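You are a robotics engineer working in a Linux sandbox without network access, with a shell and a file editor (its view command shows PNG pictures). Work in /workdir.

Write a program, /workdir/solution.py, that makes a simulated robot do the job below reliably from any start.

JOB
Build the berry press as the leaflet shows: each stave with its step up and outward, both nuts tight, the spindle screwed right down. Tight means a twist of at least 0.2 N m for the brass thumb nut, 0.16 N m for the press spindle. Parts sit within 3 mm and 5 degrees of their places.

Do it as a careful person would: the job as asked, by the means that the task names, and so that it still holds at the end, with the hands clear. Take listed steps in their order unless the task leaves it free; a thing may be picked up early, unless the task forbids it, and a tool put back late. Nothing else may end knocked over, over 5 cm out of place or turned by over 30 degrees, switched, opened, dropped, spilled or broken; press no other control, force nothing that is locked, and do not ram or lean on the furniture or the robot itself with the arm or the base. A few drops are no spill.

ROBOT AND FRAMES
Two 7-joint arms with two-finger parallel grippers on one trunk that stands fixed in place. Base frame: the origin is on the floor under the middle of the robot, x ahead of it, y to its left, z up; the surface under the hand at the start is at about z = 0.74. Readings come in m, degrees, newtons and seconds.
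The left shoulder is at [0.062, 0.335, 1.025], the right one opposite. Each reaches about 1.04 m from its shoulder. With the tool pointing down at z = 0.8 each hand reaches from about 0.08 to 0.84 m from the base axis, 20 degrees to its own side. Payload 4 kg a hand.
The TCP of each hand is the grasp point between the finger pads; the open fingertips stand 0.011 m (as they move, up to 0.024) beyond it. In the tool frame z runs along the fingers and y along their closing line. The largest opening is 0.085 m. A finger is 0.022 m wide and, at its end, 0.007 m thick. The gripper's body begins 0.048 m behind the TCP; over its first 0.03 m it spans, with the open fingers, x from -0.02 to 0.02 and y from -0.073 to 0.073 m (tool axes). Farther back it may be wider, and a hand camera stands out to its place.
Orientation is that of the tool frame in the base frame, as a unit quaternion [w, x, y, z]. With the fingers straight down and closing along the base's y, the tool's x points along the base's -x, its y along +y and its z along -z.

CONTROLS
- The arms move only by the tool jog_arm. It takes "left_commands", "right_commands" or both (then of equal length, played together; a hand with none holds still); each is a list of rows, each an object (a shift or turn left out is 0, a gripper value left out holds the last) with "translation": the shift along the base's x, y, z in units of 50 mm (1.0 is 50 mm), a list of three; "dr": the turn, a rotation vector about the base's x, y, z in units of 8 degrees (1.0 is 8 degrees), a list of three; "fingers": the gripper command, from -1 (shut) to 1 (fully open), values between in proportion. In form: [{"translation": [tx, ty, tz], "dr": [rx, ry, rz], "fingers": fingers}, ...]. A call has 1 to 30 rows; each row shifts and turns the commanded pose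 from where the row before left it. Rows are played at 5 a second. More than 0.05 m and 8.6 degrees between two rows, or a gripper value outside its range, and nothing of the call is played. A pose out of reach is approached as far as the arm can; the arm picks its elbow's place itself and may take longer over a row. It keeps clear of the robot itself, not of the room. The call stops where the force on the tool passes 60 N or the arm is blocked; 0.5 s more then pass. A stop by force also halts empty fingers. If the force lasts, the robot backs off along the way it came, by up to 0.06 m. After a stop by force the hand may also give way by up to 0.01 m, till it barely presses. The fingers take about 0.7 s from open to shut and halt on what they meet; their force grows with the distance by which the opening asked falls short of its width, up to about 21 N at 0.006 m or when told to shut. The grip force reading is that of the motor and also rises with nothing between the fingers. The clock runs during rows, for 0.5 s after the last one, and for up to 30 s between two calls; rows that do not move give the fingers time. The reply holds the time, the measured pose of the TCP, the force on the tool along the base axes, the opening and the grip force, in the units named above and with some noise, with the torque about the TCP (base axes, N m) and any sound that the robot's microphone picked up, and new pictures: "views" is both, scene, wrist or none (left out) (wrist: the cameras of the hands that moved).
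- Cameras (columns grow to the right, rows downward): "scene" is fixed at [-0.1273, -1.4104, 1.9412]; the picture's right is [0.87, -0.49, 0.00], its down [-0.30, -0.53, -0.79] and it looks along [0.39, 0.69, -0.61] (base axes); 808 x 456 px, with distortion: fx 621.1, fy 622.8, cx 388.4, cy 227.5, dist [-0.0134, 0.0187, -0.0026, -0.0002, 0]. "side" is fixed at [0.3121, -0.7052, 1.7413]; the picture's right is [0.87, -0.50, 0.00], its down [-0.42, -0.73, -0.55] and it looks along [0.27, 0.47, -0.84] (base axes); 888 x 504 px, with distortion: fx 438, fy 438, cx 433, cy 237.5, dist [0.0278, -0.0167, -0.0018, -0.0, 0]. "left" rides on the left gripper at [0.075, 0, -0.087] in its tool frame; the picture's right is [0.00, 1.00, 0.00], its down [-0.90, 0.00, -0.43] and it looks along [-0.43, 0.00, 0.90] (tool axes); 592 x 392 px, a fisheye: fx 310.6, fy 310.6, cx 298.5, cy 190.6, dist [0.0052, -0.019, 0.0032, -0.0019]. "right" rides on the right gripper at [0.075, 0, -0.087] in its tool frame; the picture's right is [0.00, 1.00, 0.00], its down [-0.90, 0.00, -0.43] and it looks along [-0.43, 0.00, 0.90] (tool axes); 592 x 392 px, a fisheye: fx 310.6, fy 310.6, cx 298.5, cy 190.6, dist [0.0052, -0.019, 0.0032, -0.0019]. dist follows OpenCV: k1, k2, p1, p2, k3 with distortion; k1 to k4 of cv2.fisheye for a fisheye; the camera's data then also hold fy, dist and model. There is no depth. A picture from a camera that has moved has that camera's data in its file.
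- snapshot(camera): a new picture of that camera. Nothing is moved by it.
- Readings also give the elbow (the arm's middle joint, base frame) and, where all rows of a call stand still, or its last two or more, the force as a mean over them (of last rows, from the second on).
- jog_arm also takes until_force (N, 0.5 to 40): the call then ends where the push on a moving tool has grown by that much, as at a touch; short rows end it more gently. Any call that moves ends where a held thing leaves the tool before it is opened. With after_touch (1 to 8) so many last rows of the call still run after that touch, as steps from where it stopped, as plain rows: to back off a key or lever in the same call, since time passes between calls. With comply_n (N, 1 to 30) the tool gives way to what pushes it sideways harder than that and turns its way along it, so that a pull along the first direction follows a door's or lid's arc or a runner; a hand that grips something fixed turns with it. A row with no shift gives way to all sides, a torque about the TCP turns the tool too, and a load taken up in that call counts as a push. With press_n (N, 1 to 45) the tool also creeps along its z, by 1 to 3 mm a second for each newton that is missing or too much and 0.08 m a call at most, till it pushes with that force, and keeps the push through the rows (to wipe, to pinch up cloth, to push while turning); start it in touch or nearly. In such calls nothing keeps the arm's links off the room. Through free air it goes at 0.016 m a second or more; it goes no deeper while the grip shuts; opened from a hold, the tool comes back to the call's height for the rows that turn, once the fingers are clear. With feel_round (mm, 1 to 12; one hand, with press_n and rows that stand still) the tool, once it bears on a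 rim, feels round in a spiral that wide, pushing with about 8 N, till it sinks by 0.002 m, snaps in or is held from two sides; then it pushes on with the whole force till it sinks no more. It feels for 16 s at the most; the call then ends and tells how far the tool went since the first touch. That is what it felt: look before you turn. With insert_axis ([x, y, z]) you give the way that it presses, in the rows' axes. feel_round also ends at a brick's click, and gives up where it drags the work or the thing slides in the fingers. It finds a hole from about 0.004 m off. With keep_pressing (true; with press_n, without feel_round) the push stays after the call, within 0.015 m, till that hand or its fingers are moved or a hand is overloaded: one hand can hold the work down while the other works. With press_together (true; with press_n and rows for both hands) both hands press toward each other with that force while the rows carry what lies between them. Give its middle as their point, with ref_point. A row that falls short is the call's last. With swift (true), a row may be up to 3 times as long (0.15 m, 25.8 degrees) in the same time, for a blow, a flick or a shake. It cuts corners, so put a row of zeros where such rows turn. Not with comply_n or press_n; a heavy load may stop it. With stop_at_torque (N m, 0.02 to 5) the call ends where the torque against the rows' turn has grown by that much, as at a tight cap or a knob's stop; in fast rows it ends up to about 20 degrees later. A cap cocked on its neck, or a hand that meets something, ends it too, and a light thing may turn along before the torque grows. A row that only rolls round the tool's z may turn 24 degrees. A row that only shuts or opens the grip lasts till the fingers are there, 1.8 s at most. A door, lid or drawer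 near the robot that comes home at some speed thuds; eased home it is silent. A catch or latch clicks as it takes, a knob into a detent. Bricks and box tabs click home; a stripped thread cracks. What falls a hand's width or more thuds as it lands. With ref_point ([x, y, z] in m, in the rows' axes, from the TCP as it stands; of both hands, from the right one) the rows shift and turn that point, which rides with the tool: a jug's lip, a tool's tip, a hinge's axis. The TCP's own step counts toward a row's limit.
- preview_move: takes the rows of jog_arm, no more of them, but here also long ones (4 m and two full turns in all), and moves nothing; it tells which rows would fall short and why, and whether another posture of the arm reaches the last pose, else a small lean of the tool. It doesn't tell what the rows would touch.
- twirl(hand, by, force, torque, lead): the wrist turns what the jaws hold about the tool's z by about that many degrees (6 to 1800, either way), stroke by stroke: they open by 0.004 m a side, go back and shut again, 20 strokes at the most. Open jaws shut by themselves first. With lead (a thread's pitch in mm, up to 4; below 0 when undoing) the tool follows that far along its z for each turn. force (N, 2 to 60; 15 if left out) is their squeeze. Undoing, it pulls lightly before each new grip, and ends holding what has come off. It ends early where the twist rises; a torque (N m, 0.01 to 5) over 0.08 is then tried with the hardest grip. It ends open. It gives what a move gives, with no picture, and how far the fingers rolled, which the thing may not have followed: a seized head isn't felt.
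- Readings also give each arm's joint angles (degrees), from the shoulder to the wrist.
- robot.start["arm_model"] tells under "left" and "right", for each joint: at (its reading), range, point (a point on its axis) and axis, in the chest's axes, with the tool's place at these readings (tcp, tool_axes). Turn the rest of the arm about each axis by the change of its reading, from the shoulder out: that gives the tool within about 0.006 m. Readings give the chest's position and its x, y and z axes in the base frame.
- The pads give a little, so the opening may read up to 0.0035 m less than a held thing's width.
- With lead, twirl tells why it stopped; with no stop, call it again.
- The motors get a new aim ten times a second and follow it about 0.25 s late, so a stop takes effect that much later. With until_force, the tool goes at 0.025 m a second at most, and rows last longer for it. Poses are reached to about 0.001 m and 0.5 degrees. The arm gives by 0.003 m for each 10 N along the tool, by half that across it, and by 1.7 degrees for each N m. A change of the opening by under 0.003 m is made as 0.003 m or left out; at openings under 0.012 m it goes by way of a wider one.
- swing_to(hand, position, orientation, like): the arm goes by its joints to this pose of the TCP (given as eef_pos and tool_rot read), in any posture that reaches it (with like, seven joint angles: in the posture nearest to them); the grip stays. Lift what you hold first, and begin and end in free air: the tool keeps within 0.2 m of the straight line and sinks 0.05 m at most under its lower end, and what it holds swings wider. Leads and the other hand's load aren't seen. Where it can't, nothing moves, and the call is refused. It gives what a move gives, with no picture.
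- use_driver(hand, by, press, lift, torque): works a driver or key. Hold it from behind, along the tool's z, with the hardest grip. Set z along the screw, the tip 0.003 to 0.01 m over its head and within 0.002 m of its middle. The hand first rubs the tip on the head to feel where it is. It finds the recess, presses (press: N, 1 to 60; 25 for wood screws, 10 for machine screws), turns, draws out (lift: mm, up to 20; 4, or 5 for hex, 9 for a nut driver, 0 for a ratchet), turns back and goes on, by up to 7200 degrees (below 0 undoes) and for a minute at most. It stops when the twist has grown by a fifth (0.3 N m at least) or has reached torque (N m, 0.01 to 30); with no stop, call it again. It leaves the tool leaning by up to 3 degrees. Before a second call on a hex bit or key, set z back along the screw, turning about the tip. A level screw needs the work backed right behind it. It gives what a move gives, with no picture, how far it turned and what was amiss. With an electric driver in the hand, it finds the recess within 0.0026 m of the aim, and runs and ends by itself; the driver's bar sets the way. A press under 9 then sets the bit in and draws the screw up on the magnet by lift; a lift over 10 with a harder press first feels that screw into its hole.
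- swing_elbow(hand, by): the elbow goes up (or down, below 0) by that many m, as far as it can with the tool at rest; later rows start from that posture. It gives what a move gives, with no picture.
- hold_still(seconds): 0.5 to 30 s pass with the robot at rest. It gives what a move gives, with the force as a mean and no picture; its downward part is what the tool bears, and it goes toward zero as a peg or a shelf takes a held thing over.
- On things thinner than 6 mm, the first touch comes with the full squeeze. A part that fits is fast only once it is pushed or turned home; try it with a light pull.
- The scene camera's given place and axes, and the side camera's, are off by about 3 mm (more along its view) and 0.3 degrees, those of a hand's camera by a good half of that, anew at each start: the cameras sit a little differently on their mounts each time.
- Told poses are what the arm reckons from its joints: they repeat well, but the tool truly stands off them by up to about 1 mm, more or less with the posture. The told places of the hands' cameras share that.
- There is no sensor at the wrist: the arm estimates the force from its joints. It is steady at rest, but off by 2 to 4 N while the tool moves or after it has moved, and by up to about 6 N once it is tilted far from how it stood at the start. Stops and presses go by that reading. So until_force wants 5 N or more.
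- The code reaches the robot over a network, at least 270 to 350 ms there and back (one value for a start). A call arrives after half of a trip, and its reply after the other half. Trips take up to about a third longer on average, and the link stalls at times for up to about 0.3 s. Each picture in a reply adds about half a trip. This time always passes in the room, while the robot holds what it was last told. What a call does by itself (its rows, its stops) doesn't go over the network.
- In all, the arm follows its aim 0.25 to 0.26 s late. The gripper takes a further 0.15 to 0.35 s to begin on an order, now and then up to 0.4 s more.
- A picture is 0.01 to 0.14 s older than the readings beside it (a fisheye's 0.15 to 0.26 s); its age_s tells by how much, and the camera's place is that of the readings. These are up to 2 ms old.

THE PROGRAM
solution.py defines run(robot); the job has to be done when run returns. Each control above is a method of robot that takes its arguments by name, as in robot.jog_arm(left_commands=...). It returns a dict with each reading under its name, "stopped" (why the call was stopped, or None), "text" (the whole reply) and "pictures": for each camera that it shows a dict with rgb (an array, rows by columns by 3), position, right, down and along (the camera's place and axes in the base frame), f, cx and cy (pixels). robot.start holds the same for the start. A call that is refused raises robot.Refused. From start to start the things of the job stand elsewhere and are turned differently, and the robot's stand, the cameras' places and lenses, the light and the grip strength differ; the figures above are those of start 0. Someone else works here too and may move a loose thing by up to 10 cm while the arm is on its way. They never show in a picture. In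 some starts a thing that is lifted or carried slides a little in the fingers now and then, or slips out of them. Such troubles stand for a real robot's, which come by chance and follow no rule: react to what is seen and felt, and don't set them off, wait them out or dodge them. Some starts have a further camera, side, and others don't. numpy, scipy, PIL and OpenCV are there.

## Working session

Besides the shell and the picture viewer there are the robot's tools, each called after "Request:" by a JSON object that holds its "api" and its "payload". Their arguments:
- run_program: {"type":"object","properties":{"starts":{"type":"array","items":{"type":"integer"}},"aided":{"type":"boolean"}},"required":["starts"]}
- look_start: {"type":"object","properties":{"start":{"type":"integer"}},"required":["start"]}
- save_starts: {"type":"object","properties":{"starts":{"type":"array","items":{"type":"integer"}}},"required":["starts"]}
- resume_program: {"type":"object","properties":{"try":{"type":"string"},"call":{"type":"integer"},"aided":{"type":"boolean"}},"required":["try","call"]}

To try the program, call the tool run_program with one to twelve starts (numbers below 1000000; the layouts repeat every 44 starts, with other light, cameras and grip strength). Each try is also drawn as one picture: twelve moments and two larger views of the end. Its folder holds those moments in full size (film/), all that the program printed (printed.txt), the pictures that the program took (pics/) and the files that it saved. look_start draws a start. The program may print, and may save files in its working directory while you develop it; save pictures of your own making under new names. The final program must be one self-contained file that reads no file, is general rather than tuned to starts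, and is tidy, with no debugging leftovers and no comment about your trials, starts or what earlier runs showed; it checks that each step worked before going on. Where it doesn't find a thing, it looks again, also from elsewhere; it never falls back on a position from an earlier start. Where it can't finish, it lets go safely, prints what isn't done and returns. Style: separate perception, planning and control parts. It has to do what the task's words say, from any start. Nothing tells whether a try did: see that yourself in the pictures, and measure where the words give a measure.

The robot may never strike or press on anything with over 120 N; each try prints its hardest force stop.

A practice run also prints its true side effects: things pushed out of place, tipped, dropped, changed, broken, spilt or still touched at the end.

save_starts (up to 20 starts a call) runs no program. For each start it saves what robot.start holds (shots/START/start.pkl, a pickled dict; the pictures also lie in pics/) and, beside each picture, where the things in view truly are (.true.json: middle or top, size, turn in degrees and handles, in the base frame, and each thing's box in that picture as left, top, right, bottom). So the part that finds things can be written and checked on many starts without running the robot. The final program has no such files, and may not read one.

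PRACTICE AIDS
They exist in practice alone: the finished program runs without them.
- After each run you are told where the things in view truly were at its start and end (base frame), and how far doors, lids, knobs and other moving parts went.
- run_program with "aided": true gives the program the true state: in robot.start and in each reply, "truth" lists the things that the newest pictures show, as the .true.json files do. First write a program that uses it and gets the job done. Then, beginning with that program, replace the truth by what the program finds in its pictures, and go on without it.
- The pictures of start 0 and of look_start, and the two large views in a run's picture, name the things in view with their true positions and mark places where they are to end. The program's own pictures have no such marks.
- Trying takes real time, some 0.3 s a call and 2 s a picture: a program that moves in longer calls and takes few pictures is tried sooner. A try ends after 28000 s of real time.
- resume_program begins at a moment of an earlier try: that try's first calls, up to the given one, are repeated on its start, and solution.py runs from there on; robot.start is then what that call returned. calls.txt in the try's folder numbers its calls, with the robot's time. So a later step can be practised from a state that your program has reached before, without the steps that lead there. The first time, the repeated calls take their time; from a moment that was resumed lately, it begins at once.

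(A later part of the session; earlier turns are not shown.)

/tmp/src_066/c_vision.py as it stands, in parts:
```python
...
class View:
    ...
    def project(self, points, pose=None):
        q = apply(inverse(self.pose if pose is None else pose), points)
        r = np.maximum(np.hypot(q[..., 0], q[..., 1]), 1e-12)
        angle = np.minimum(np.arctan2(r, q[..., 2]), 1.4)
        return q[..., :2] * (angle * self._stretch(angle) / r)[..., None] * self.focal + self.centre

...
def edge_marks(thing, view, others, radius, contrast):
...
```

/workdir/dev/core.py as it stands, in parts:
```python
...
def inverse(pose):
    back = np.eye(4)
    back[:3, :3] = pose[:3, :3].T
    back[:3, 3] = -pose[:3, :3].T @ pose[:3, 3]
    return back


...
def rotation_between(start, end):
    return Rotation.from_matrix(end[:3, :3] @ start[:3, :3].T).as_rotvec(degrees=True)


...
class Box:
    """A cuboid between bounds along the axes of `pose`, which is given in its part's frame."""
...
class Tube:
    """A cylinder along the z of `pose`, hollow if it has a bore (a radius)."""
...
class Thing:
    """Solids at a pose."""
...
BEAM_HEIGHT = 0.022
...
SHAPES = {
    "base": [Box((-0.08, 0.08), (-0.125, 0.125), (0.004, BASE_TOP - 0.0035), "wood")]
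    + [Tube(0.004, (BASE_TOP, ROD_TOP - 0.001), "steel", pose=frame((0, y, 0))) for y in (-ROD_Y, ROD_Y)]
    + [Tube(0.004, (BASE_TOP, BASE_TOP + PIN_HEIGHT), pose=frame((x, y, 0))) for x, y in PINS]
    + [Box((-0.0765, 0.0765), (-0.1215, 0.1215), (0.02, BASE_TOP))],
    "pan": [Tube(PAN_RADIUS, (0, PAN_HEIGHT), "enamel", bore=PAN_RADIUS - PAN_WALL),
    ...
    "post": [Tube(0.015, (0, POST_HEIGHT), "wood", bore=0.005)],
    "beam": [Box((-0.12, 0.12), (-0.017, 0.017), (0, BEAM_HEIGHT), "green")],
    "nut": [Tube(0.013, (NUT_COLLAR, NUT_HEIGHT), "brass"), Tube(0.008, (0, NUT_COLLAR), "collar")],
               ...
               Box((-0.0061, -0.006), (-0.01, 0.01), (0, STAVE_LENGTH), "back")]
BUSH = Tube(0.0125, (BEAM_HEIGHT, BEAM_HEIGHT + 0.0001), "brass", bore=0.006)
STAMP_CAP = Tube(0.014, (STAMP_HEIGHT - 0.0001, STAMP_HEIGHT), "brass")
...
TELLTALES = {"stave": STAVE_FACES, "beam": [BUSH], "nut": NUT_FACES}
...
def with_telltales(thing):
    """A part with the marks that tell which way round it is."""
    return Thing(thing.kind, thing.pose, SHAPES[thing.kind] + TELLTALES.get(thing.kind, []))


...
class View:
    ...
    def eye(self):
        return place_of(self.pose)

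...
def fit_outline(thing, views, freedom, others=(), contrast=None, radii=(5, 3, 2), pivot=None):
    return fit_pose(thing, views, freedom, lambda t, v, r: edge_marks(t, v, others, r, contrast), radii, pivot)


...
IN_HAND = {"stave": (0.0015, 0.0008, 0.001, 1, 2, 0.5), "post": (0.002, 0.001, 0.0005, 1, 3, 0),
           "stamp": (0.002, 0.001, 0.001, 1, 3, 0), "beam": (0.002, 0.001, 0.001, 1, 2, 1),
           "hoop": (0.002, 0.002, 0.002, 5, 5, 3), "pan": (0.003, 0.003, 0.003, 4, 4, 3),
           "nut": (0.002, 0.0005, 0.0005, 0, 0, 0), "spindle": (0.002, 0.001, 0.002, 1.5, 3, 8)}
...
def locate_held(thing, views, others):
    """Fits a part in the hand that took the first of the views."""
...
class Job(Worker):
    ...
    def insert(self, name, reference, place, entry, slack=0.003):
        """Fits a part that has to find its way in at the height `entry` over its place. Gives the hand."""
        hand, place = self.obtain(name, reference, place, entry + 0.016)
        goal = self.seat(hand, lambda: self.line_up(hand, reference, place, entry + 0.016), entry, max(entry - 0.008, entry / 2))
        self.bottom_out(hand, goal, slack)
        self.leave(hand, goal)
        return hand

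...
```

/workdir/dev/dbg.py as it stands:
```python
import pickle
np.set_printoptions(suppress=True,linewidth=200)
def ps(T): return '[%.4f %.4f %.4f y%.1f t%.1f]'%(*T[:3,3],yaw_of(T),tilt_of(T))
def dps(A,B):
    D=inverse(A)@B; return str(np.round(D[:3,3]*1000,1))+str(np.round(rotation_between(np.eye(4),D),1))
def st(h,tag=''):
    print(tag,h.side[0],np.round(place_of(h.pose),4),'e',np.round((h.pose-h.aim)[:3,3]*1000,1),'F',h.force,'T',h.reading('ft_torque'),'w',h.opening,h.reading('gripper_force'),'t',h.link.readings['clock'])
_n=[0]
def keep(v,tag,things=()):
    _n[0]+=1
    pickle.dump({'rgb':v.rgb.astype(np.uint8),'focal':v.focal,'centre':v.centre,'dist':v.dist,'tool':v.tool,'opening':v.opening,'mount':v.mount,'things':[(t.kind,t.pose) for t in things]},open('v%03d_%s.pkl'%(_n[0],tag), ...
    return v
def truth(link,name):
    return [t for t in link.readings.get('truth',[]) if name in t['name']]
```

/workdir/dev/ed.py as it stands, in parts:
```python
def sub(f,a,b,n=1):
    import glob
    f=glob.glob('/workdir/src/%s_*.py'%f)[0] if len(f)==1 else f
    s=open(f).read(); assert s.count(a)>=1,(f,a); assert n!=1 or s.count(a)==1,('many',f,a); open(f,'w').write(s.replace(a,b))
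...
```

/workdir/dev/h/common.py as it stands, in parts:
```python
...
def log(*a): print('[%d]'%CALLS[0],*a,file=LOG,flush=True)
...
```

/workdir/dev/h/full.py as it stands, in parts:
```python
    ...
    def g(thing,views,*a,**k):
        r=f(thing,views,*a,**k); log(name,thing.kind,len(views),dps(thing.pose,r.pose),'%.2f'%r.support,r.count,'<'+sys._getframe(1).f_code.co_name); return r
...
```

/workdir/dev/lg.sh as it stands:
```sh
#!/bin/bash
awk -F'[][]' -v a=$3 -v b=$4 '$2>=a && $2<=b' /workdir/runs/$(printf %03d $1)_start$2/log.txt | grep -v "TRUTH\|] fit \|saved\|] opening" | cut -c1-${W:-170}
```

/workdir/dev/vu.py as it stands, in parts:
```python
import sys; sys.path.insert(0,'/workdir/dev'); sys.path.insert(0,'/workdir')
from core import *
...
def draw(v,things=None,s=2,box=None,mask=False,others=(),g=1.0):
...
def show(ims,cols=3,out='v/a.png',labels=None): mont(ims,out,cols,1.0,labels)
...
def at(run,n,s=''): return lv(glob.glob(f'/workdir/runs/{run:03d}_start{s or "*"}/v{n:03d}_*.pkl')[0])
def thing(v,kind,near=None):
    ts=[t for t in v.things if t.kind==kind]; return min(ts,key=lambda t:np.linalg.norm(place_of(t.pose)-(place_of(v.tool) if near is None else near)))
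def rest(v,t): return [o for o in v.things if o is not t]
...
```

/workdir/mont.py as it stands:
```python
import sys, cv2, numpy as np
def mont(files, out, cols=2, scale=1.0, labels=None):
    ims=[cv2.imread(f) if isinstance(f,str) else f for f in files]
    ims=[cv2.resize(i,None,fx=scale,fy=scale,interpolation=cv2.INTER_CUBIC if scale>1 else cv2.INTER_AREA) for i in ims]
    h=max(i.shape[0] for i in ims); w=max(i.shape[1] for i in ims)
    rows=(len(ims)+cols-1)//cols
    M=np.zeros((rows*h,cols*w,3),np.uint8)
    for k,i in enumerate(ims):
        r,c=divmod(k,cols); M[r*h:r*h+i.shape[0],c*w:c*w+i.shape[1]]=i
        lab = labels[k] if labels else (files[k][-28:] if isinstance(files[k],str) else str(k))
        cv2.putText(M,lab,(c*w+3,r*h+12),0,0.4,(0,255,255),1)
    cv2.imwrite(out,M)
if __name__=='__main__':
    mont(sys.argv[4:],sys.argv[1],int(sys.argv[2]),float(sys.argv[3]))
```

```bash
cd /workdir; dev/lg.sh 66 44 445 456 | cut -c1-200; echo; dev/lg.sh 66 48 568 582| cut -c1-200; echo; dev/lg.sh 66 48 640 690| cut -c1-200; echo; dev/lg.sh 66 51 108 135| cut -c1-200;echo; dev/lg.sh 66 51 740 950| cut -c1-200; sed -n 445,456p runs/066_start44/calls.txt | cut -c1-250
```

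```text
[445] touch [ -0.   -0.  -14.2] True went -8.0 [0.4704 -0.0859 0.7722 y-106.4 t0.1] [1.  2.3 0.5]
[448] presence stave 0.84
[448] == step 14 the hoop
[448] plan_move hoop [0.8893 0.2472 0.7400 y-1.3 t0.0] -> ('left', '[0.5570 0.1920 0.7400 y-60.0 t0.0]')
[452] locate hoop 1 [-2.2  2.1  0. ][ 0.   0.  -0.6] 0.91 242 <measure
[454] TROUBLE the left hand falls short of its aim < obtain set_aside take reach_for move
[455] touch [ 0.  0. 40.] False went 41.0 [0.8663 0.2988 0.8256 y-1.9 t150.2] [0.3 2.1 1.8]

[568] touch [  -0.    -0.  -158.2] True went -152.3 [0.3500 -0.1211 0.7679 y-156.1 t0.2] [-0.4  0.2  1.8]
[571] presence post 0.53
[571] == step 18 the beam
[577] locate base 2 [ 0.3 -0.9  0. ][0.  0.  0.2] 0.72 631 <measure
[580] TROUBLE the right hand falls short of its aim < obtain take reach_for travel move
[581] touch [0. 0. 0.] False went 0.0 [0.2391 0.4999 1.0786 y44.8 t179.7] [0.5 1.  1.2]
[582] touch [0. 0. 0.] False went 0.0 [0.3422 -0.6001 0.9213 y-64.8 t179.6] [0.2 2.5 0.2]

[644] locate base 2 [-0.2  1.   0. ][0. 0. 0.] 0.81 573 <measure
[647] locate nut 1 [-0.5 -2.1  0. ][0.  0.  3.9] 1.00 98 <measure
[648] settle 0 [-0.1  0.1 -0. ] [-0.1  0.1 -0. ] [0. 0. 0.]
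[649] touch [  0.   0. -22.] False went -22.0 [0.3903 -0.3981 0.7665 y3.7 t179.9] [-0.5  0.4  1.4]
[649] grip nut 1 right miss [-0.2  0.5 -0. ] [0.3905 -0.3986 0.7665 y3.9 t180.0] lean0
[652] TROUBLE the fingers did not get hold of the nut 1 < start_nut obtain take close_on close_on
[653] touch [0. 0. 0.] False went -0.1 [0.2401 0.5000 1.0801 y44.9 t179.9] [ 0.1  1.4 -0.1]
[654] touch [ 0.  0. 20.] False went 19.9 [0.3905 -0.3982 0.8370 y3.8 t179.9] [-1.4  0.7 -2.7]
[679] survey nut 1[0.3303 -0.4683 0.7400 y-0.0 t0.0] MISSING []
[679] == step 19 starting nut 1
[684] locate base 2 [-0.  -0.1  0. ][0. 0. 0.] 0.79 574 <measure
[687] locate nut 1 [-1.1  0.6  0. ][ 0.   0.  -1.7] 0.97 97 <measure

[109] survey stamp[0.4929 -0.0675 0.7400 y1.9 t0.0] MISSING ['beam']
[109] hunt beam 10 [0.5811 0.5043 0.7400 y150.4 t0.0] mid [0.581 0.504 0.751] 19s
[119] hunt beam 13 [0.6012 0.4929 0.7620 y150.2 t180.0] mid [0.601 0.493 0.751] 19s
[119] == step 1 placing the base
[124] locate base 2 [ 0.2 -0.6  0. ][ 0.   0.  -0.1] 0.81 976 <measure
[124] plan_move stamp [0.4929 -0.0675 0.7400 y1.9 t0.0] -> ('left', '[0.4940 0.2340 0.7400 y0.0 t0.0]')
[127] locate stamp 1 [-0.6 -1.3  0. ][0.  0.  0.4] 0.60 199 <measure
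[129] settle 1 [ 0.2 -0.3  0.9] [ 0.  -0.  -0.9] [-0.2  0.3 -0.6]
[130] touch [  0.   0. -22.] False went -21.8 [0.4919 -0.0689 0.8182 y-28.0 t179.9] [1.7 0.4 2.1]
[130] grip stamp left miss [-0.4 -0.  -0.7] [0.4921 -0.0686 0.8183 y-27.7 t180.0] lean0
[133] locate_held stamp 1 [-0.3  0.2  0.3][0.7 1.4 0. ] 0.98 174 <measure_load
[135] locate_held stamp 1 [-0.1 -0.   0.1][-0.1 -0.  -0. ] 0.96 175 <measure_load

[741] survey  MISSING ['beam']
[741] hunt beam 10 [0.5585 0.4643 0.7400 y60.0 t0.0] mid [0.558 0.464 0.751] 11s
[751] hunt beam 13 [0.5589 0.4641 0.7400 y59.0 t0.0] mid [0.559 0.464 0.751] 13s
[751] == step 18 the beam
[756] locate base 2 [0.4 0.4 0. ][ 0.   0.  -0.1] 0.71 636 <measure
[759] locate beam 1 [0.1 1.6 0. ][0. 0. 1.] 0.78 366 <measure
[762] settle 2 [-0.4  0.1 -0.8] [ 0.2  0.1 -0.2] [0.5 0.2 0.5]
[763] touch [  0.   0. -22.] False went -21.6 [0.5575 0.4650 0.7661 y60.0 t179.9] [0.8 1.  2.2]
[763] grip beam left miss [-0.1 -0.   0.2] [0.5581 0.4652 0.7664 y60.0 t180.0] lean0
[766] locate_held beam 1 [-1.6  0.2 -1.7][-0.  -0.2  0.1] 0.85 407 <measure_load
[768] locate_held beam 1 [0.1 0.  0. ][ 0.1 -0.9  0. ] 0.84 406 <measure_load
[768] locate base 1 [ 0.3 -1.7  0. ][0.  0.  0.1] 0.95 242 <line_up
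[769] settle 0 [-0.2  0.2 -0.1] [-0.2  0.2 -0.1] [0. 0. 0.]
[770] locate_held beam 1 [0.  0.1 0.3][ 0.1  0.4 -0.1] 0.87 406 <measure_load
[772] touch [-0. -0. -9.] True went -4.5 [0.5302 -0.0203 0.9307 y-93.6 t0.2] [ 0.5  1.4 -0.8]
[773] locate_held beam 1 [ 0.  -0.1  0.2][-0.3 -0.8 -0.1] 0.86 403 <measure_load
[779] settle 4 [-0.4 -0.3 -0.6] [-1.1 -0.3 -0.5] [-0.2  0.  -0. ]
[780] locate_held beam 1 [-0.  -0.1 -0.1][-0.3 -0.1 -0. ] 0.88 404 <measure_load
[782] touch [-0. -0. -9.] True went -3.5 [0.5296 -0.0205 0.9309 y-93.7 t0.2] [ 0.5 -0.7 -1.6]
[783] locate_held beam 1 [ 0.1 -0.  -0. ][-0.1 -0.6 -0. ] 0.89 406 <measure_load
[787] settle 2 [-0.8 -0.4 -0.6] [-0.1 -0.3  0.4] [ 0.2 -0.1  0.2]
[788] locate_held beam 1 [-0.1 -0.1 -0.4][-0.2 -0.4  0.1] 0.83 407 <measure_load
[790] touch [-0. -0. -9.] True went -4.3 [0.5309 -0.0202 0.9306 y-93.7 t0.8] [1.6 0.6 0.2]
[791] locate_held beam 1 [ 0.1 -0.   0.1][-0.2 -0.3 -0. ] 0.87 406 <measure_load
[797] settle 4 [-0.6 -0.2 -0.6] [ 0.6 -0.2  0.2] [ 0.5 -0.1  0.6]
[798] locate_held beam 1 [-0.   0.1 -0. ][ 0.1 -0.  -0. ] 0.86 406 <measure_load
[800] touch [-0. -0. -9.] True went -4.5 [0.5305 -0.0190 0.9306 y-93.7 t0.4] [-0.2  0.  -1. ]
[801] locate_held beam 1 [0.1 0.2 0.1][ 0.4 -0.6 -0.1] 0.88 403 <measure_load
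[807] settle 4 [-0.2  0.2  0.2] [-0.1  0.4  0.4] [ 0.2 -0.1  0.5]
[808] locate_held beam 1 [-0.   0.1 -0. ][ 0.2  0.  -0. ] 0.89 403 <measure_load
[810] touch [-0. -0. -9.] True went -4.6 [0.5288 -0.0199 0.9305 y-93.7 t0.3] [2.6 1.5 1. ]
[811] locate_held beam 1 [ 0.1 -0.1  0.2][-0.1 -0.8 -0. ] 0.90 402 <measure_load
[813] settle 0 [-0.4 -0.2 -0.5] [-0.4 -0.2 -0.5] [0. 0. 0.]
[814] locate_held beam 1 [-0.   0.1  0.1][ 0.1  0.1 -0. ] 0.87 401 <measure_load
[816] touch [-0. -0. -9.] True went -3.5 [0.5302 -0.0216 0.9309 y-93.5 t0.3] [-0.5  0.7 -0.1]
[817] locate_held beam 1 [ 0.1 -0.   0. ][-0.1 -0.6 -0. ] 0.87 400 <measure_load
[820] settle 1 [-0.8  0.1 -0.5] [ 0.1 -0.1 -0.4] [ 0.7 -0.1  0.3]
[821] locate_held beam 1 [-0.1 -0.1 -0.3][-0.2 -0.2  0. ] 0.89 400 <measure_load
[823] touch [-0. -0. -9.] True went -4.3 [0.5318 -0.0190 0.9304 y-93.5 t0.6] [ 1.2 -0.1 -0.8]
[824] locate_held beam 1 [0.1 0.  0.1][ 0.1 -0.4 -0. ] 0.90 398 <measure_load
[826] settle 0 [-0.1  0.3 -0.2] [-0.1  0.3 -0.2] [0. 0. 0.]
[827] locate_held beam 1 [0.  0.1 0.1][ 0.1  0.1 -0. ] 0.86 398 <measure_load
[829] touch [-0. -0. -9.] True went -4.1 [0.5286 -0.0192 0.9308 y-93.7 t0.3] [ 0.3 -0.6 -1. ]
[830] locate_held beam 1 [-0.   0.  -0.1][ 0.2 -0.7  0. ] 0.88 397 <measure_load
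[832] settle 0 [-0.1  0.2 -0.4] [-0.1  0.2 -0.4] [0. 0. 0.]
[833] locate_held beam 1 [-0.   0.  -0.1][ 0.1 -0.1 -0. ] 0.85 396 <measure_load
[835] touch [-0. -0. -9.] True went -4.0 [0.5286 -0.0213 0.9305 y-93.7 t0.4] [ 1.4  0.4 -1.7]
[836] locate_held beam 1 [0.1 0.  0.1][-0.  -0.3 -0. ] 0.87 396 <measure_load
[842] settle 4 [ 0.2 -0.3 -0.1] [0.2 0.2 0.2] [ 0.4  0.  -0. ]
[843] locate_held beam 1 [-0.1 -0.2 -0.2][-0.3 -0.2  0.1] 0.90 397 <measure_load
[845] touch [-0. -0. -9.] True went -4.4 [0.5308 -0.0210 0.9306 y-93.5 t0.5] [ 2.3  0.4 -0.9]
[846] locate_held beam 1 [ 0.1 -0.   0.1][ 0.1 -0.5  0. ] 0.87 394 <measure_load
[848] settle 0 [0.3 0.2 0. ] [0.3 0.2 0. ] [0. 0. 0.]
[849] locate_held beam 1 [ 0.  0. -0.][ 0.1 -0.  -0. ] 0.87 396 <measure_load
[851] touch [-0. -0. -9.] True went -4.3 [0.5326 -0.0201 0.9306 y-93.4 t0.0] [ 1.8  0.  -1. ]
[852] locate_held beam 1 [-0.1 -0.1 -0.3][ 0.  -0.7  0. ] 0.89 396 <measure_load
[855] settle 1 [-0.6  0.1  0.3] [-0.5  0.2 -0.2] [ 0.5 -0.1 -0.2]
[856] locate_held beam 1 [-0.1 -0.3 -0.5][-0.   0.2 -0. ] 0.79 395 <measure_load
[857] touch [-0. -0. -9.] False went -9.9 [0.5316 -0.0173 0.9245 y-93.4 t0.0] [ 0.9  2.6 -2.2]
[858] locate_held beam 1 [ 1.2 -0.5 -0.8][ 0.5 -1.5  0.2] 0.24 399 <measure_load
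[858] TROUBLE the beam is not seen in the fingers < persist persist go fit_beam measure_load
[859] touch [0. 0. 0.] False went 0.0 [0.2401 -0.5004 1.0808 y-44.7 t179.9] [-0.2 -1.7 -0.1]
[860] touch [ 0.  0. 40.] False went 41.2 [0.5317 -0.0185 0.9657 y-93.5 t0.0] [ 1.8  1.9 -4.9]
[862] locate_held beam 1 [ 1.  -0.6 -0.8][ 0.4 -1.8  0.5] 0.16 398 <measure_load
[862] TROUBLE the beam is not seen in the fingers < persist clear_hands withdraw put_away measure_load
[864] touch [ -0.  -0. -70.] True went -61.2 [0.5360 0.2967 0.7379 y-60.0 t0.0] [ 1.9  1.  -2.1]
[891] survey  MISSING ['beam']
[891] hunt beam 10 [0.5385 0.2937 0.7400 y119.7 t0.0] mid [0.539 0.294 0.751] 10s
[902] hunt beam 13 [0.5376 0.2942 0.7400 y119.9 t0.0] mid [0.538 0.294 0.751] 12s
[902] == step 18 the beam
[907] locate base 2 [-0.4  0.2  0. ][0. 0. 0.] 0.72 636 <measure
[910] locate beam 1 [ 0.6 -0.5  0. ][0.  0.  0.2] 0.76 365 <measure
[911] settle 0 [ 0.  -0.   0.3] [ 0.  -0.   0.3] [0. 0. 0.]
[912] touch [  0.   0. -22.] False went -22.4 [0.5374 0.2948 0.7658 y-59.7 t179.9] [2.4 0.8 1.7]
[912] grip beam left miss [-0.4 -0.1 -0.1] [0.5378 0.2949 0.7659 y-59.9 t180.0] lean0
[915] locate_held beam 1 [ 2.1 -0.1 -1.8][ 0.3  0.9 -0.2] 0.90 406 <measure_load
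[917] locate_held beam 1 [-0.1 -0.   0.2][0.1 0.2 0.1] 0.88 407 <measure_load
[917] locate base 1 [ 0.6 -0.   0. ][0.  0.  0.1] 0.93 220 <line_up
[918] settle 0 [-0.2 -0.2 -0.2] [-0.2 -0.2 -0.2] [0. 0. 0.]
[919] locate_held beam 1 [0.1 0.  0.2][ 0.  -0.3 -0. ] 0.88 406 <measure_load
[921] touch [-0. -0. -9.] True went -4.6 [0.5304 -0.0206 0.9307 y86.5 t0.3] [ 1.6  2.  -0.3]
[922] locate_held beam 1 [-0.1 -0.1 -0.1][-0.2  0.7  0. ] 0.92 406 <measure_load
[928] settle 4 [-0.1  0.7 -0.2] [ 0.1 -0.3 -0.2] [ 0.3 -0.7  0.4]
[929] locate_held beam 1 [ 0.1  0.  -0.3][-0.1  0.2  0. ] 0.83 405 <measure_load
[931] touch [-0. -0. -9.] True went -4.7 [0.5312 -0.0207 0.9302 y86.5 t0.5] [ 0.6 -0.8 -0.8]
[932] locate_held beam 1 [-0.  -0.1  0.4][-0.2  0.3 -0. ] 0.87 405 <measure_load
[935] settle 1 [-0.7  0.3 -0.9] [ 0.   0.1 -0.1] [ 0.6 -0.2  0.5]
[936] locate_held beam 1 [ 0.1  0.1 -0.3][0.1 0.2 0. ] 0.86 405 <measure_load
[938] touch [-0. -0. -9.] True went -4.5 [0.5322 -0.0205 0.9305 y86.5 t0.7] [1.1 1.  1.3]
[939] locate_held beam 1 [-0.2 -0.1  0.3][-0.1  0.3 -0. ] 0.89 402 <measure_load
[945] settle 4 [ 0.1  0.9 -0.3] [0.1 0.7 0. ] [-0.2 -0.2  0.1]
[946] locate_held beam 1 [ 0.1 -0.  -0.1][-0.1  0.  -0. ] 0.86 402 <measure_load
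[948] touch [-0. -0. -9.] False went -8.2 [0.5311 -0.0179 0.9265 y86.9 t0.2] [ 1.6  3.6 -2.6]
[949] locate_held beam 1 [-0. -0. -0.][-0.1  0.3 -0. ] 0.90 401 <measure_load
[950] touch [-0. -0. -7.] False went -7.6 [0.5310 -0.0177 0.9188 y86.9 t0.7] [ 1.3  3.3 -1. ]
445 961.1 s jog_arm
446 962.5 s jog_arm
447 964.3 s jog_arm
448 965.5 s jog_arm
449 972.0 s jog_arm
450 973.8 s jog_arm
451 979.0 s jog_arm
452 980.3 s jog_arm
453 981.5 s jog_arm
454 982.5 s jog_arm
455 985.1 s jog_arm
456 990.6 s jog_arm
```

```bash
cd /workdir; grep -n "beam" runs/066_start51/log.txt | grep -v "locate_held" | cut -c1-190 | head -24; cat > /tmp/e1.py <<'E'
from vu import *
import re
for s in (44,46,47,48,49,50,51,52,53,54,56,58):
    L=open(f'runs/066_start{s}/log.txt').read(); i=L.index('== step 18'); j=L.index('== step 19')
    for seg in L[i:j].split('grip beam')[1:]:
        h=re.search(r'locate_held beam 1 (\[.*?\])',seg); T=re.findall(r'touch \[-0. -0. -9.\] (\w+) went \S+ \[(\S+) (\S+) (\S+) y(\S+)',seg)
        if not T: continue
        P=np.array([[float(a) for a in t[1:]] for t in T]); d=(P[-1,:2]-P[0,:2])*1000; a=np.radians(P[0,3]); lb=re.search(r'locate base 1 (\[.*?\])',seg)
        print(s,seg.split()[0],'held',h.group(1),'tries',len(T),T[-1][0],'z',P[0,2],'final-first along/across',np.round([d@[np.cos(a),np.sin(a)],d@[-np.sin(a),np.cos(a)]],1),'yaw',P[0,3],'base1',lb and lb.group(1))
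ims=[]
for n in (856,858):
    v=at(66,n,51); ims.append(draw(v,[thing(v,'beam')],1.5))
show(ims,2)
E
cd dev; PYTHONPATH=$PYTHONPATH:. python3 /tmp/e1.py
```

```text
2:[28] survey base[0.7042 -0.0697 0.7400 y176.5 t0.0] leaflet[0.8960 0.0581 0.7400 y-4.1 t0.0] rack[0.7667 -0.3450 0.7400 y-162.8 t0.0] pan[0.6508 0.1853 0.7400 y-160.9 t0.0] beam[0.5746 -0.
10:[60] plan_move beam [0.5746 -0.0720 0.7400 y92.2 t0.0] -> ('left', '[0.5780 0.5070 0.7400 y150.0 t0.0]')
11:[63] locate beam 1 [-3.2  3.7  0. ][ 0.   0.  -1.7] 0.66 364 <measure
14:[68] grip beam left miss [ 0.1 -0.1 -0.4] [0.5702 -0.0744 0.7667 y-89.5 t180.0] lean0
24:[109] survey stamp[0.4929 -0.0675 0.7400 y1.9 t0.0] MISSING ['beam']
25:[109] hunt beam 10 [0.5811 0.5043 0.7400 y150.4 t0.0] mid [0.581 0.504 0.751] 19s
26:[119] hunt beam 13 [0.6012 0.4929 0.7620 y150.2 t180.0] mid [0.601 0.493 0.751] 19s
311:[649] == step 18 the beam
312:[649] plan_move beam [0.6012 0.4929 0.7620 y150.2 t180.0] -> ('left', '[0.5515 0.4955 0.8600 y56.6 t90.0]')
313:[652] locate beam 1 [-0.9  0.7  0. ][-0.   0.  -0.2] 0.72 357 <measure
316:[657] grip beam left miss [ 0.3 -0.5 -0.3] [0.6160 0.4856 0.7677 y-29.6 t150.0] lean30
321:[676] hunt beam 3 [0.5594 0.4769 0.8600 y117.9 t90.0] mid [0.554 0.487 0.86 ] 5s
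322:[676] plan_move beam [0.5594 0.4769 0.8600 y117.9 t90.0] -> ('left', '[0.5570 0.4650 0.7400 y60.0 t0.0]')
323:[679] locate beam 1 [ 0.2 -1.7 -0.8][-2.6  0.   0. ] 0.78 352 <measure
326:[685] grip beam left miss [-0.3 -0.3 -0.1] [0.5470 0.5017 0.8451 y120.5 t120.0] lean60
331:[704] hunt beam 3 NONE 7s
332:[714] hunt beam 6 NONE 11s
333:[714] TROUBLE the beam has not been found < persist go fit_beam obtain __getitem__
336:[741] survey  MISSING ['beam']
337:[741] hunt beam 10 [0.5585 0.4643 0.7400 y60.0 t0.0] mid [0.558 0.464 0.751] 11s
338:[751] hunt beam 13 [0.5589 0.4641 0.7400 y59.0 t0.0] mid [0.559 0.464 0.751] 13s
340:[751] == step 18 the beam
342:[759] locate beam 1 [0.1 1.6 0. ][0. 0. 1.] 0.78 366 <measure
345:[763] grip beam left miss [-0.1 -0.   0.2] [0.5581 0.4652 0.7664 y60.0 t180.0] lean0
44 left held [ 1.8  0.5 -1.6] tries 4 False z 0.9302 final-first along/across [1.6 0.7] yaw 90.3 base1 [-0.1 -1.1  0. ]
44 left held [ 0.8  0.4 -1.2] tries 2 False z 0.9302 final-first along/across [1.4 0.2] yaw 89.9 base1 [-0.1 -1.2  0. ]
46 right held [-1.5 -0.7 -1.8] tries 10 False z 0.9304 final-first along/across [-1.8 -1.5] yaw 100.4 base1 [0.4 1.3 0. ]
47 right held [-2.2 -0.4 -1.7] tries 6 False z 0.9302 final-first along/across [-1.9  0.8] yaw 90.9 base1 [0.  1.9 0. ]
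48 right held [ 1.9  0.5 -1.4] tries 1 False z 0.9263 final-first along/across [0. 0.] yaw -155.9 base1 [ 0.1 -0.4  0. ]
49 right held [-1.5 -0.3 -1.2] tries 6 False z 0.9304 final-first along/across [-1.5  0.2] yaw 88.5 base1 [0.3 0.5 0. ]
50 left held [ 2.1  0.  -1.5] tries 4 False z 0.9303 final-first along/across [2.2 1. ] yaw 94.9 base1 [-0.  -0.9  0. ]
51 left held [-1.6  0.2 -1.7] tries 12 False z 0.9307 final-first along/across [-3.1  1.2] yaw -93.6 base1 [ 0.3 -1.7  0. ]
51 left held [ 2.1 -0.1 -1.8] tries 4 False z 0.9307 final-first along/across [ 2.7 -0.5] yaw 86.5 base1 [ 0.6 -0.   0. ]
52 left held [ 1.6  0.6 -1.1] tries 4 False z 0.9305 final-first along/across [ 1.5 -0.2] yaw 88.3 base1 [-0.4 -0.7  0. ]
53 left held [ 3.8  0.3 -1.7] tries 4 False z 0.9303 final-first along/across [ 1.1 -0.1] yaw 111.9 base1 [ 0.1 -1.4  0. ]
54 left held [ 1.7  0.2 -1.7] tries 8 False z 0.9302 final-first along/across [1.2 0.9] yaw 101.2 base1 [ 0.2 -0.6  0. ]
56 left held [ 2.1  0.3 -1.5] tries 1 False z 0.9264 final-first along/across [0. 0.] yaw 96.2 base1 [-0.1 -0.8  0. ]
58 left held [ 2.1  0.2 -1.2] tries 4 False z 0.9306 final-first along/across [1.  0.4] yaw 82.2 base1 [-0.2 -0.6  0. ]
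```

View /workdir/v/a.png

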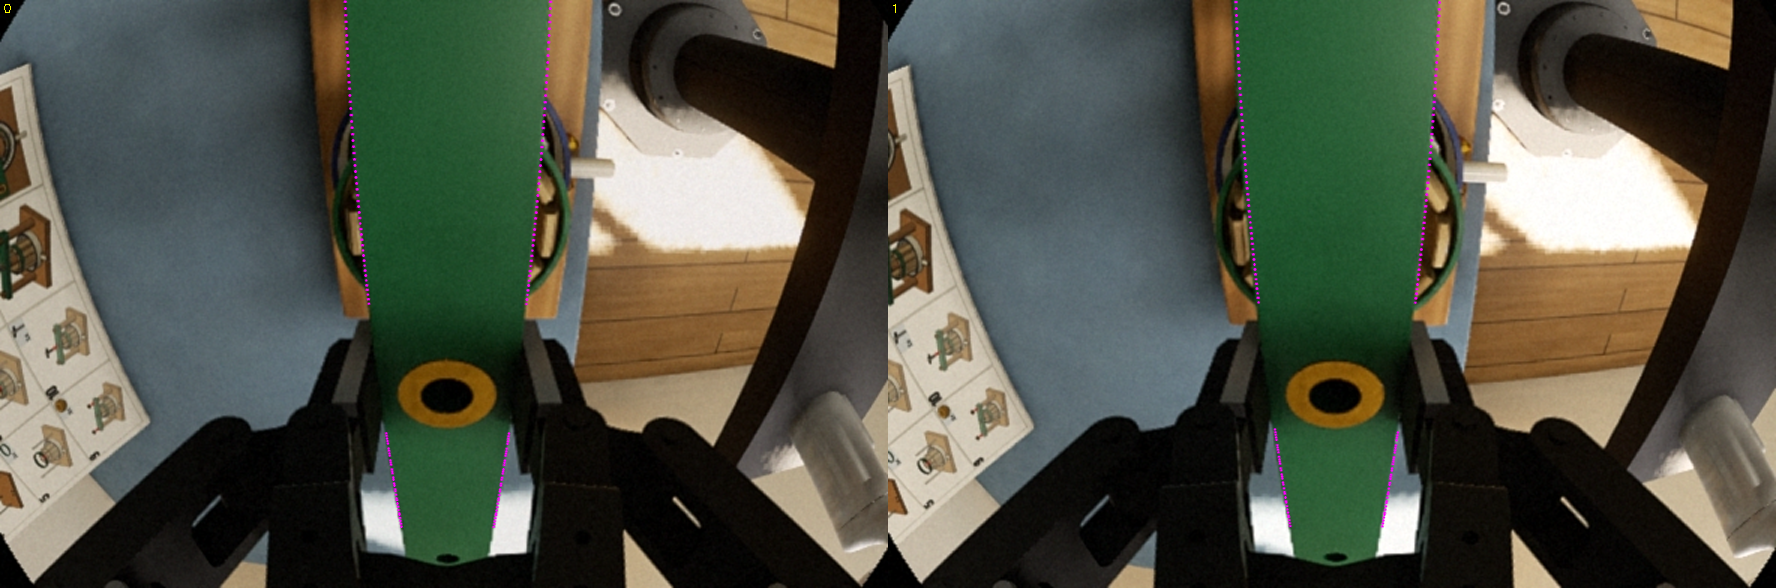

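```bash
cd /workdir; cat > /tmp/e1.py <<'E'
from vu import *
import re
def first_views(s):
    L=open(f'runs/066_start{s}/log.txt').read(); i=L.index('== step 18'); j=L.index('== step 19')
    for seg in L[i:j].split('grip beam')[1:]:
        if 'touch [-0. -0. -9.]' in seg: yield at(66,int(re.search(r'\[(\d+)\] locate_held beam',seg).group(1)),s)
V=[(s,v) for s in (44,46,47,48,49,50,51,52,53,54,56,58) for v in first_views(s)]
for cut_,bush in ((0,.0125),(.0015,.0125),(.002,.0125),(.002,.0122)):
    SHAPES['beam']=[Box((-0.12,0.12),(-0.017,0.017),(cut_,BEAM_HEIGHT-cut_),'green')]+([Box((-0.12+cut_,0.12-cut_),(-0.017+cut_,0.017-cut_),(0,BEAM_HEIGHT))] if cut_ else [])
    TELLTALES['beam']=[Tube(bush,(BEAM_HEIGHT,BEAM_HEIGHT+.0001),'brass',bore=.006)]
    out=[]
    for s,v in V:
        t=thing(v,'beam'); t=Thing('beam',t.pose); f=locate_held(t,[v],[o for o in v.things if o.kind!='beam'])
        d=(inverse(v.tool)@f.pose-inverse(v.tool)@t.pose)[:3,3]*1000; out.append([*d,f.support])
    out=np.array(out); print(cut_,bush,'mean',out.mean(0).round(2),'sd',out.std(0).round(2),'x',out[:,0].round(1))
SHAPES['beam']=[Box((-0.12,0.12),(-0.017,0.017),(0,BEAM_HEIGHT),'green')]; TELLTALES['beam']=[BUSH]
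for n in (856,858,862):
    v=at(66,n,51); t=thing(v,'beam'); f=locate_held(t,[v],rest(v,t)); print(n,v.opening,dps(t.pose,f.pose),f.support,f.count, dps(inverse(v.tool)@t.pose,np.eye(4)))
v=at(66,858,51); t=thing(v,'beam'); f=locate_held(t,[v],rest(v,t))
show([draw(v,[with_telltales(t)],4,(230,180,370,392),mask=True),draw(v,[with_telltales(t.at(f.pose))],4,(230,180,370,392))],2)
E
cd dev; PYTHONPATH=$PYTHONPATH:. python3 /tmp/e1.py; grep -n "SMOOTH_SHARE" -B2 -A3 ../src/[abc]*.py | head -30
```

```text
0 0.0125 mean [-1.92  0.29  1.51  0.89] sd [0.64 0.26 0.23 0.03] x [-1.8 -0.8 -1.5 -2.2 -1.9 -1.5 -2.1 -1.6 -2.1 -1.6 -3.8 -1.7 -2.1 -2.1]
0.0015 0.0125 mean [-0.97  0.28  0.29  0.84] sd [0.69 0.3  0.37 0.03] x [-0.8  0.  -0.5 -1.3 -0.9 -0.5 -1.1 -0.6 -1.2 -0.6 -3.1 -0.7 -1.2 -1.1]
0.002 0.0125 mean [-0.64  0.26 -0.08  0.82] sd [0.71 0.3  0.43 0.03] x [-0.4  0.4 -0.2 -0.9 -0.6 -0.1 -0.8 -0.2 -0.9 -0.4 -2.9 -0.4 -0.8 -0.8]
0.002 0.0122 mean [-0.31  0.27 -0.28  0.92] sd [0.67 0.26 0.24 0.02] x [-0.2  0.8  0.2 -0.6 -0.2  0.2 -0.5 -0.  -0.5 -0.  -2.3 -0.1 -0.5 -0.5]
856 0.034 [-0.1 -0.3 -0.5][-0.   0.2 -0. ] 0.789873417721519 395 [ 4.9 -0.1 27.7][-179.5   -0.1   12.4]
858 0.034 [ 1.2 -0.5 -0.8][ 0.5 -1.5  0.2] 0.24310776942355888 399 [ 5.   0.2 28.2][-179.5   -0.2   12.2]
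862 0.034 [ 1.  -0.6 -0.8][ 0.4 -1.8  0.5] 0.15829145728643215 398 [ 5.   0.2 28.2][-179.5   -0.2   12.2]
../src/c_vision.py-10-BRIGHT = np.array([0.58, 0.58, 0.58])
../src/c_vision.py-11-# A thread makes an outline ragged, so that only this share of it can be found.
../src/c_vision.py:12:SMOOTH_SHARE = {"spindle": 0.7}
../src/c_vision.py-13-
../src/c_vision.py-14-
../src/c_vision.py-15-class View:
--
../src/c_vision.py-243-            state[free] -= np.linalg.solve(weighted.T @ slopes + np.eye(len(free)), weighted.T @ miss + state[free])
../src/c_vision.py-244-        support = float(np.mean((np.abs(misses(state)) < 1.0) & (weights > 0.2)))
../src/c_vision.py:245:    return Fit(motion(state) @ thing.pose, support / SMOOTH_SHARE.get(thing.kind, 1), count)
../src/c_vision.py-246-
../src/c_vision.py-247-
../src/c_vision.py-248-def fit_outline(thing, views, freedom, others=(), contrast=None, radii=(5, 3, 2), pivot=None):
```

View /workdir/v/a.png

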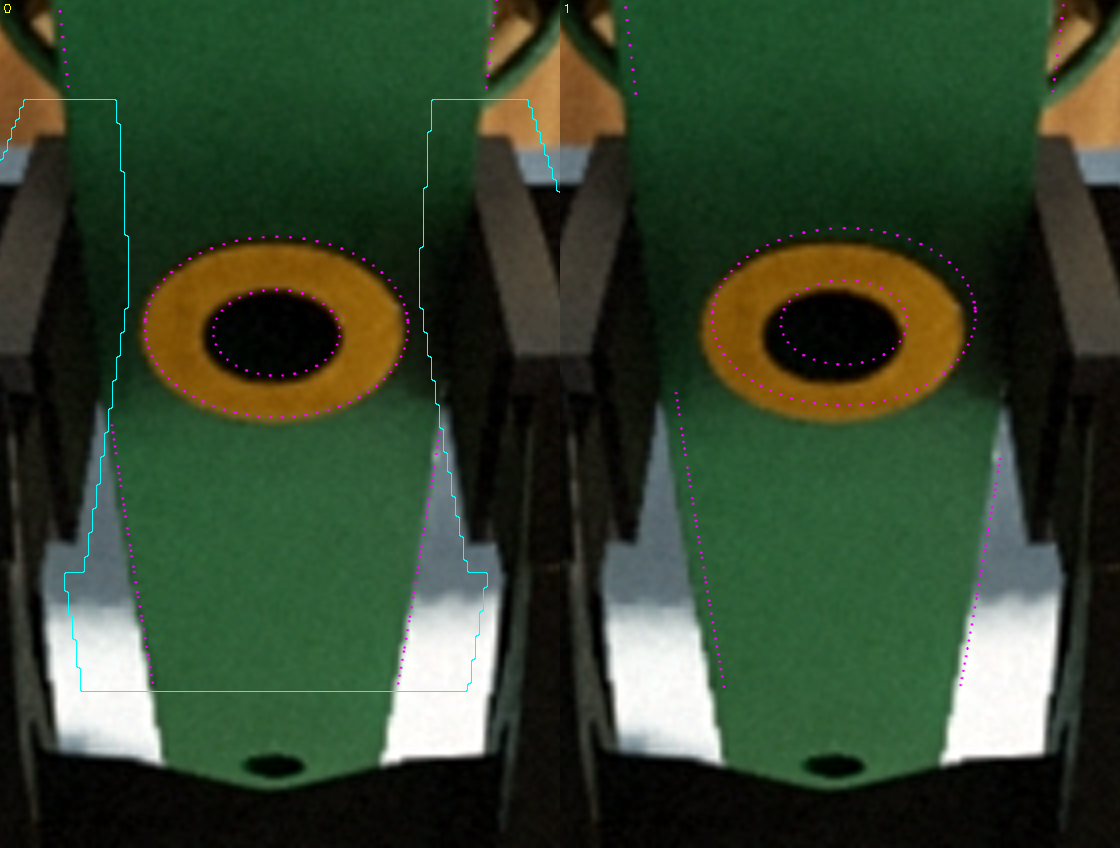

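```bash
cd /workdir; cat > /tmp/e1.py <<'E'
from vu import *
import re
def first_views(s):
    L=open(f'runs/066_start{s}/log.txt').read(); i=L.index('== step 18'); j=L.index('== step 19')
    for seg in L[i:j].split('grip beam')[1:]:
        if 'touch [-0. -0. -9.]' in seg: yield at(66,int(re.search(r'\[(\d+)\] locate_held beam',seg).group(1)),s)
V=[(s,v) for s in (44,46,47,48,49,50,51,52,53,54,56,58) for v in first_views(s)]
for cut_,bush,bore,w in ((.002,.0122,.006,.017),(.002,.012,.006,.017),(.0015,.012,.006,.017),(.0015,.012,.0063,.017),(.001,.012,.0063,.017),(0,.012,.0063,.0167),(0,.012,.0063,.0165)):
    SHAPES['beam']=[Box((-0.12,0.12),(-w,w),(cut_,BEAM_HEIGHT-cut_),'green')]+([Box((-0.12+cut_,0.12-cut_),(-w+cut_,w-cut_),(0,BEAM_HEIGHT),'green')] if cut_ else [])
    TELLTALES['beam']=[Tube(bush,(BEAM_HEIGHT,BEAM_HEIGHT+.0001),'brass',bore=bore)]
    out=[]
    for s,v in V:
        t=thing(v,'beam'); t=Thing('beam',t.pose); f=locate_held(t,[v],[o for o in v.things if o.kind!='beam'])
        d=(inverse(v.tool)@f.pose-inverse(v.tool)@t.pose)[:3,3]*1000; out.append([*d,f.support,rotation_between(v.tool@np.eye(4),v.tool@inverse(t.pose)@f.pose)[1]])
    out=np.array(out); print(cut_,bush,bore,w,'mean',out.mean(0).round(2),'sd',out.std(0).round(2))
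    r=[]
    for n in (858,862):
        v=at(66,n,51); t=Thing('beam',thing(v,'beam').pose); f=locate_held(t,[v],[o for o in v.things if o.kind!='beam']); g=fit_outline(with_telltales(t),[v],IN_HAND['beam'],(),None,(3,2)); h=fit_outline(with_telltales(t),[v],IN_HAND['beam'],(),None,(6,4,3,2)); r.append((round(f.support,2),round(g.support,2),round(h.support,2)))
    print('    ',r)
E
cd dev; PYTHONPATH=$PYTHONPATH:. python3 /tmp/e1.py
```

```text
0.002 0.0122 0.006 0.017 mean [-0.31  0.27 -0.28  0.92 -0.14] sd [0.67 0.26 0.24 0.02 0.49]
     [(0.24, 0.24, 0.24), (0.16, 0.17, 0.17)]
0.002 0.012 0.006 0.017 mean [ 0.02  0.25 -0.83  0.96 -0.08] sd [0.66 0.23 0.28 0.02 0.26]
     [(0.25, 0.27, 0.24), (0.17, 0.16, 0.16)]
0.0015 0.012 0.006 0.017 mean [-0.27  0.25 -0.54  0.95 -0.05] sd [0.65 0.23 0.28 0.02 0.32]
     [(0.25, 0.26, 0.24), (0.16, 0.15, 0.16)]
0.0015 0.012 0.0063 0.017 mean [-0.25  0.25 -0.51  0.98 -0.04] sd [0.64 0.22 0.25 0.02 0.31]
     [(0.24, 0.26, 0.25), (0.16, 0.15, 0.16)]
0.001 0.012 0.0063 0.017 mean [-0.56  0.24 -0.21  0.98  0.  ] sd [0.63 0.23 0.25 0.02 0.41]
     [(0.25, 0.24, 0.25), (0.15, 0.15, 0.15)]
0 0.012 0.0063 0.0167 mean [-0.19  0.26 -0.58  0.98 -0.03] sd [0.64 0.23 0.25 0.01 0.3 ]
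     [(0.24, 0.24, 0.24), (0.16, 0.15, 0.15)]
0 0.012 0.0063 0.0165 mean [ 0.44  0.28 -1.14  0.98 -0.1 ] sd [0.63 0.24 0.23 0.02 0.33]
     [(0.24, 0.24, 0.24), (0.15, 0.16, 0.15)]
```

```bash
cd /workdir; cat > /tmp/ed1.py <<'E'
import sys; sys.path.insert(0,'/workdir/dev')
from ed import *
sub('b','Box((-0.12, 0.12), (-0.017, 0.017), (0, BEAM_HEIGHT), "green")','Box((-0.12, 0.12), (-0.0168, 0.0168), (0, BEAM_HEIGHT), "green")')
sub('b','BUSH = Tube(0.0125, (BEAM_HEIGHT, BEAM_HEIGHT + 0.0001), "brass", bore=0.006)','BUSH = Tube(0.012, (BEAM_HEIGHT, BEAM_HEIGHT + 0.0001), "brass", bore=0.0063)')
E
python3 /tmp/ed1.py; python3 build.py; cat > /tmp/e1.py <<'E'
from vu import *
ims=[]
for n in (856,858):
    v=at(66,n,51); t=with_telltales(thing(v,'beam'))
    P,px,nr,w=edge_marks(t,v,(),3,None); off=np.sum((px-v.project(P))*nr,axis=1)
    print(n,np.percentile(off,[10,30,50,70,90]).round(1),np.percentile(w,[10,50,90]).round(2))
    im=draw(v,[t],4,(200,0,400,210))
    for p in px: cv2.circle(im,(int((p[0]+.5-200)*4),int((p[1]+.5)*4)),1,(0,255,255),-1)
    ims.append(im)
    for r in ((3,),(3,2),(2,2)):
        f=fit_outline(t,[v],IN_HAND['beam'],(),None,r); print(dps(t.pose,f.pose),f.support)
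show(ims,2)
E
cd dev; PYTHONPATH=$PYTHONPATH:. python3 /tmp/e1.py; sed -n 15,94p ../src/c_vision.py
```

```text
856 [-1.5 -1.1 -0.8 -0.5  0.4] [1. 1. 1.]
[ 1.6 -0.3  1.1][ 0.   0.6 -0. ] 0.9389312977099237
[ 1.5 -0.2  1.1][ 0.1  0.8 -0.1] 0.9081632653061225
[ 1.5 -0.2  1.1][ 0.1  0.8 -0.1] 0.9081632653061225
858 [-2.7 -1.8 -0.5 -0.   1. ] [1. 1. 1.]
[ 1.5 -0.7  0.1][ 0.2  0.3 -0.1] 0.9037974683544304
[ 1.3 -0.7 -0.4][ 0.3 -0.4 -0.1] 0.24120603015075376
[ 1.1 -0.7 -0.5][ 0.4 -0.3 -0.1] 0.2367758186397985
class View:
    """One picture of a hand's fisheye camera, with the hand's pose at that moment."""

    def __init__(self, picture, tcp, opening, mount=np.eye(4)):
        self.rgb = np.asarray(picture["rgb"], np.float32)
        self.focal = np.array([picture["f"], picture.get("fy", picture["f"])])
        self.centre = np.array([picture["cx"], picture["cy"]])
        self.dist = np.asarray(picture["dist"], float)
        u, _, vt = np.linalg.svd(np.array([picture["right"], picture["down"], picture["along"]]).T)
        self.tool = frame(tcp)
        self.tool[:3, :3] = u @ vt @ CAMERA[:3, :3].T
        self.opening, self.mount = opening, mount
        self._free = None

    @property
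    def pose(self):
        return self.tool @ CAMERA @ self.mount

    @property
    def eye(self):
        return place_of(self.pose)

    def _stretch(self, angle):
        square = angle * angle
        k = self.dist
        return 1 + square * (k[0] + square * (k[1] + square * (k[2] + square * k[3])))

    def project(self, points, pose=None):
        q = apply(inverse(self.pose if pose is None else pose), points)
        r = np.maximum(np.hypot(q[..., 0], q[..., 1]), 1e-12)
        angle = np.minimum(np.arctan2(r, q[..., 2]), 1.4)
        return q[..., :2] * (angle * self._stretch(angle) / r)[..., None] * self.focal + self.centre

    def rays(self, pixels):
        flat = (np.asarray(pixels, float) - self.centre) / self.focal
        r = np.maximum(np.linalg.norm(flat, axis=-1), 1e-12)
        angle = r
        for _ in range(6):
            angle = r / self._stretch(np.minimum(angle, 1.4))
        local = np.concatenate([flat * (np.sin(angle) / r)[..., None], np.cos(angle)[..., None]], axis=-1)
        return local @ self.pose[:3, :3].T

    def on_level(self, pixels, z):
        rays = self.rays(pixels)
        return self.eye + rays * ((z - self.eye[2]) / np.minimum(rays[..., 2], -1e-3))[..., None]

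    @property
    def free(self):
        """1 where the picture shows the room, 0 on the own fingers and beyond the lens."""
        if self._free is None:
            height, width = self.rgb.shape[:2]
            covered = np.ones((height, width), np.uint8)
            cv2.circle(covered, tuple(int(c) for c in self.centre), int(1.04 * self.focal[0]), 0, -1)
            solids = gripper(self.tool, self.opening).solids
            for group in (solids[:1], solids[1:4], solids[4:5], solids[5:8]):
                self.blot(covered, np.vstack([apply(self.tool @ s.pose, s.surface(0.02)) for s in group]))
            covered[int(self.centre[1] + 0.53 * self.focal[1]):] = 1
            self._free = 1 - cv2.dilate(covered, np.ones((5, 5), np.uint8)).astype(np.float32)
        return self._free

    def silhouette(self, thing):
        covered = np.zeros(self.rgb.shape[:2], np.uint8)
        for solid in thing.solids:
            self.blot(covered, apply(thing.pose @ solid.pose, solid.surface(0.01)))
        return cv2.dilate(covered, np.ones((3, 3), np.uint8))

    def blot(self, mask, points):
        """Marks the convex hull of these points in a mask of the picture's size."""
        cv2.fillConvexPoly(mask, cv2.convexHull(np.round(self.project(points)).astype(np.int32)), 1)

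    @staticmethod
    def sample(image, pixels):
        """The image at these pixels; zero beyond its borders."""
        pixels = np.asarray(pixels, np.float32)
        count = pixels[..., 0].size
        grid = np.zeros((max(1, -(-count // 1024)) * 1024, 2), np.float32)
        grid[:count] = pixels.reshape(-1, 2)
        values = cv2.remap(image, grid.reshape(-1, 1024, 2), None, cv2.INTER_LINEAR)
        return values.reshape(-1, *image.shape[2:])[:count].reshape(pixels.shape[:-1] + image.shape[2:])
```

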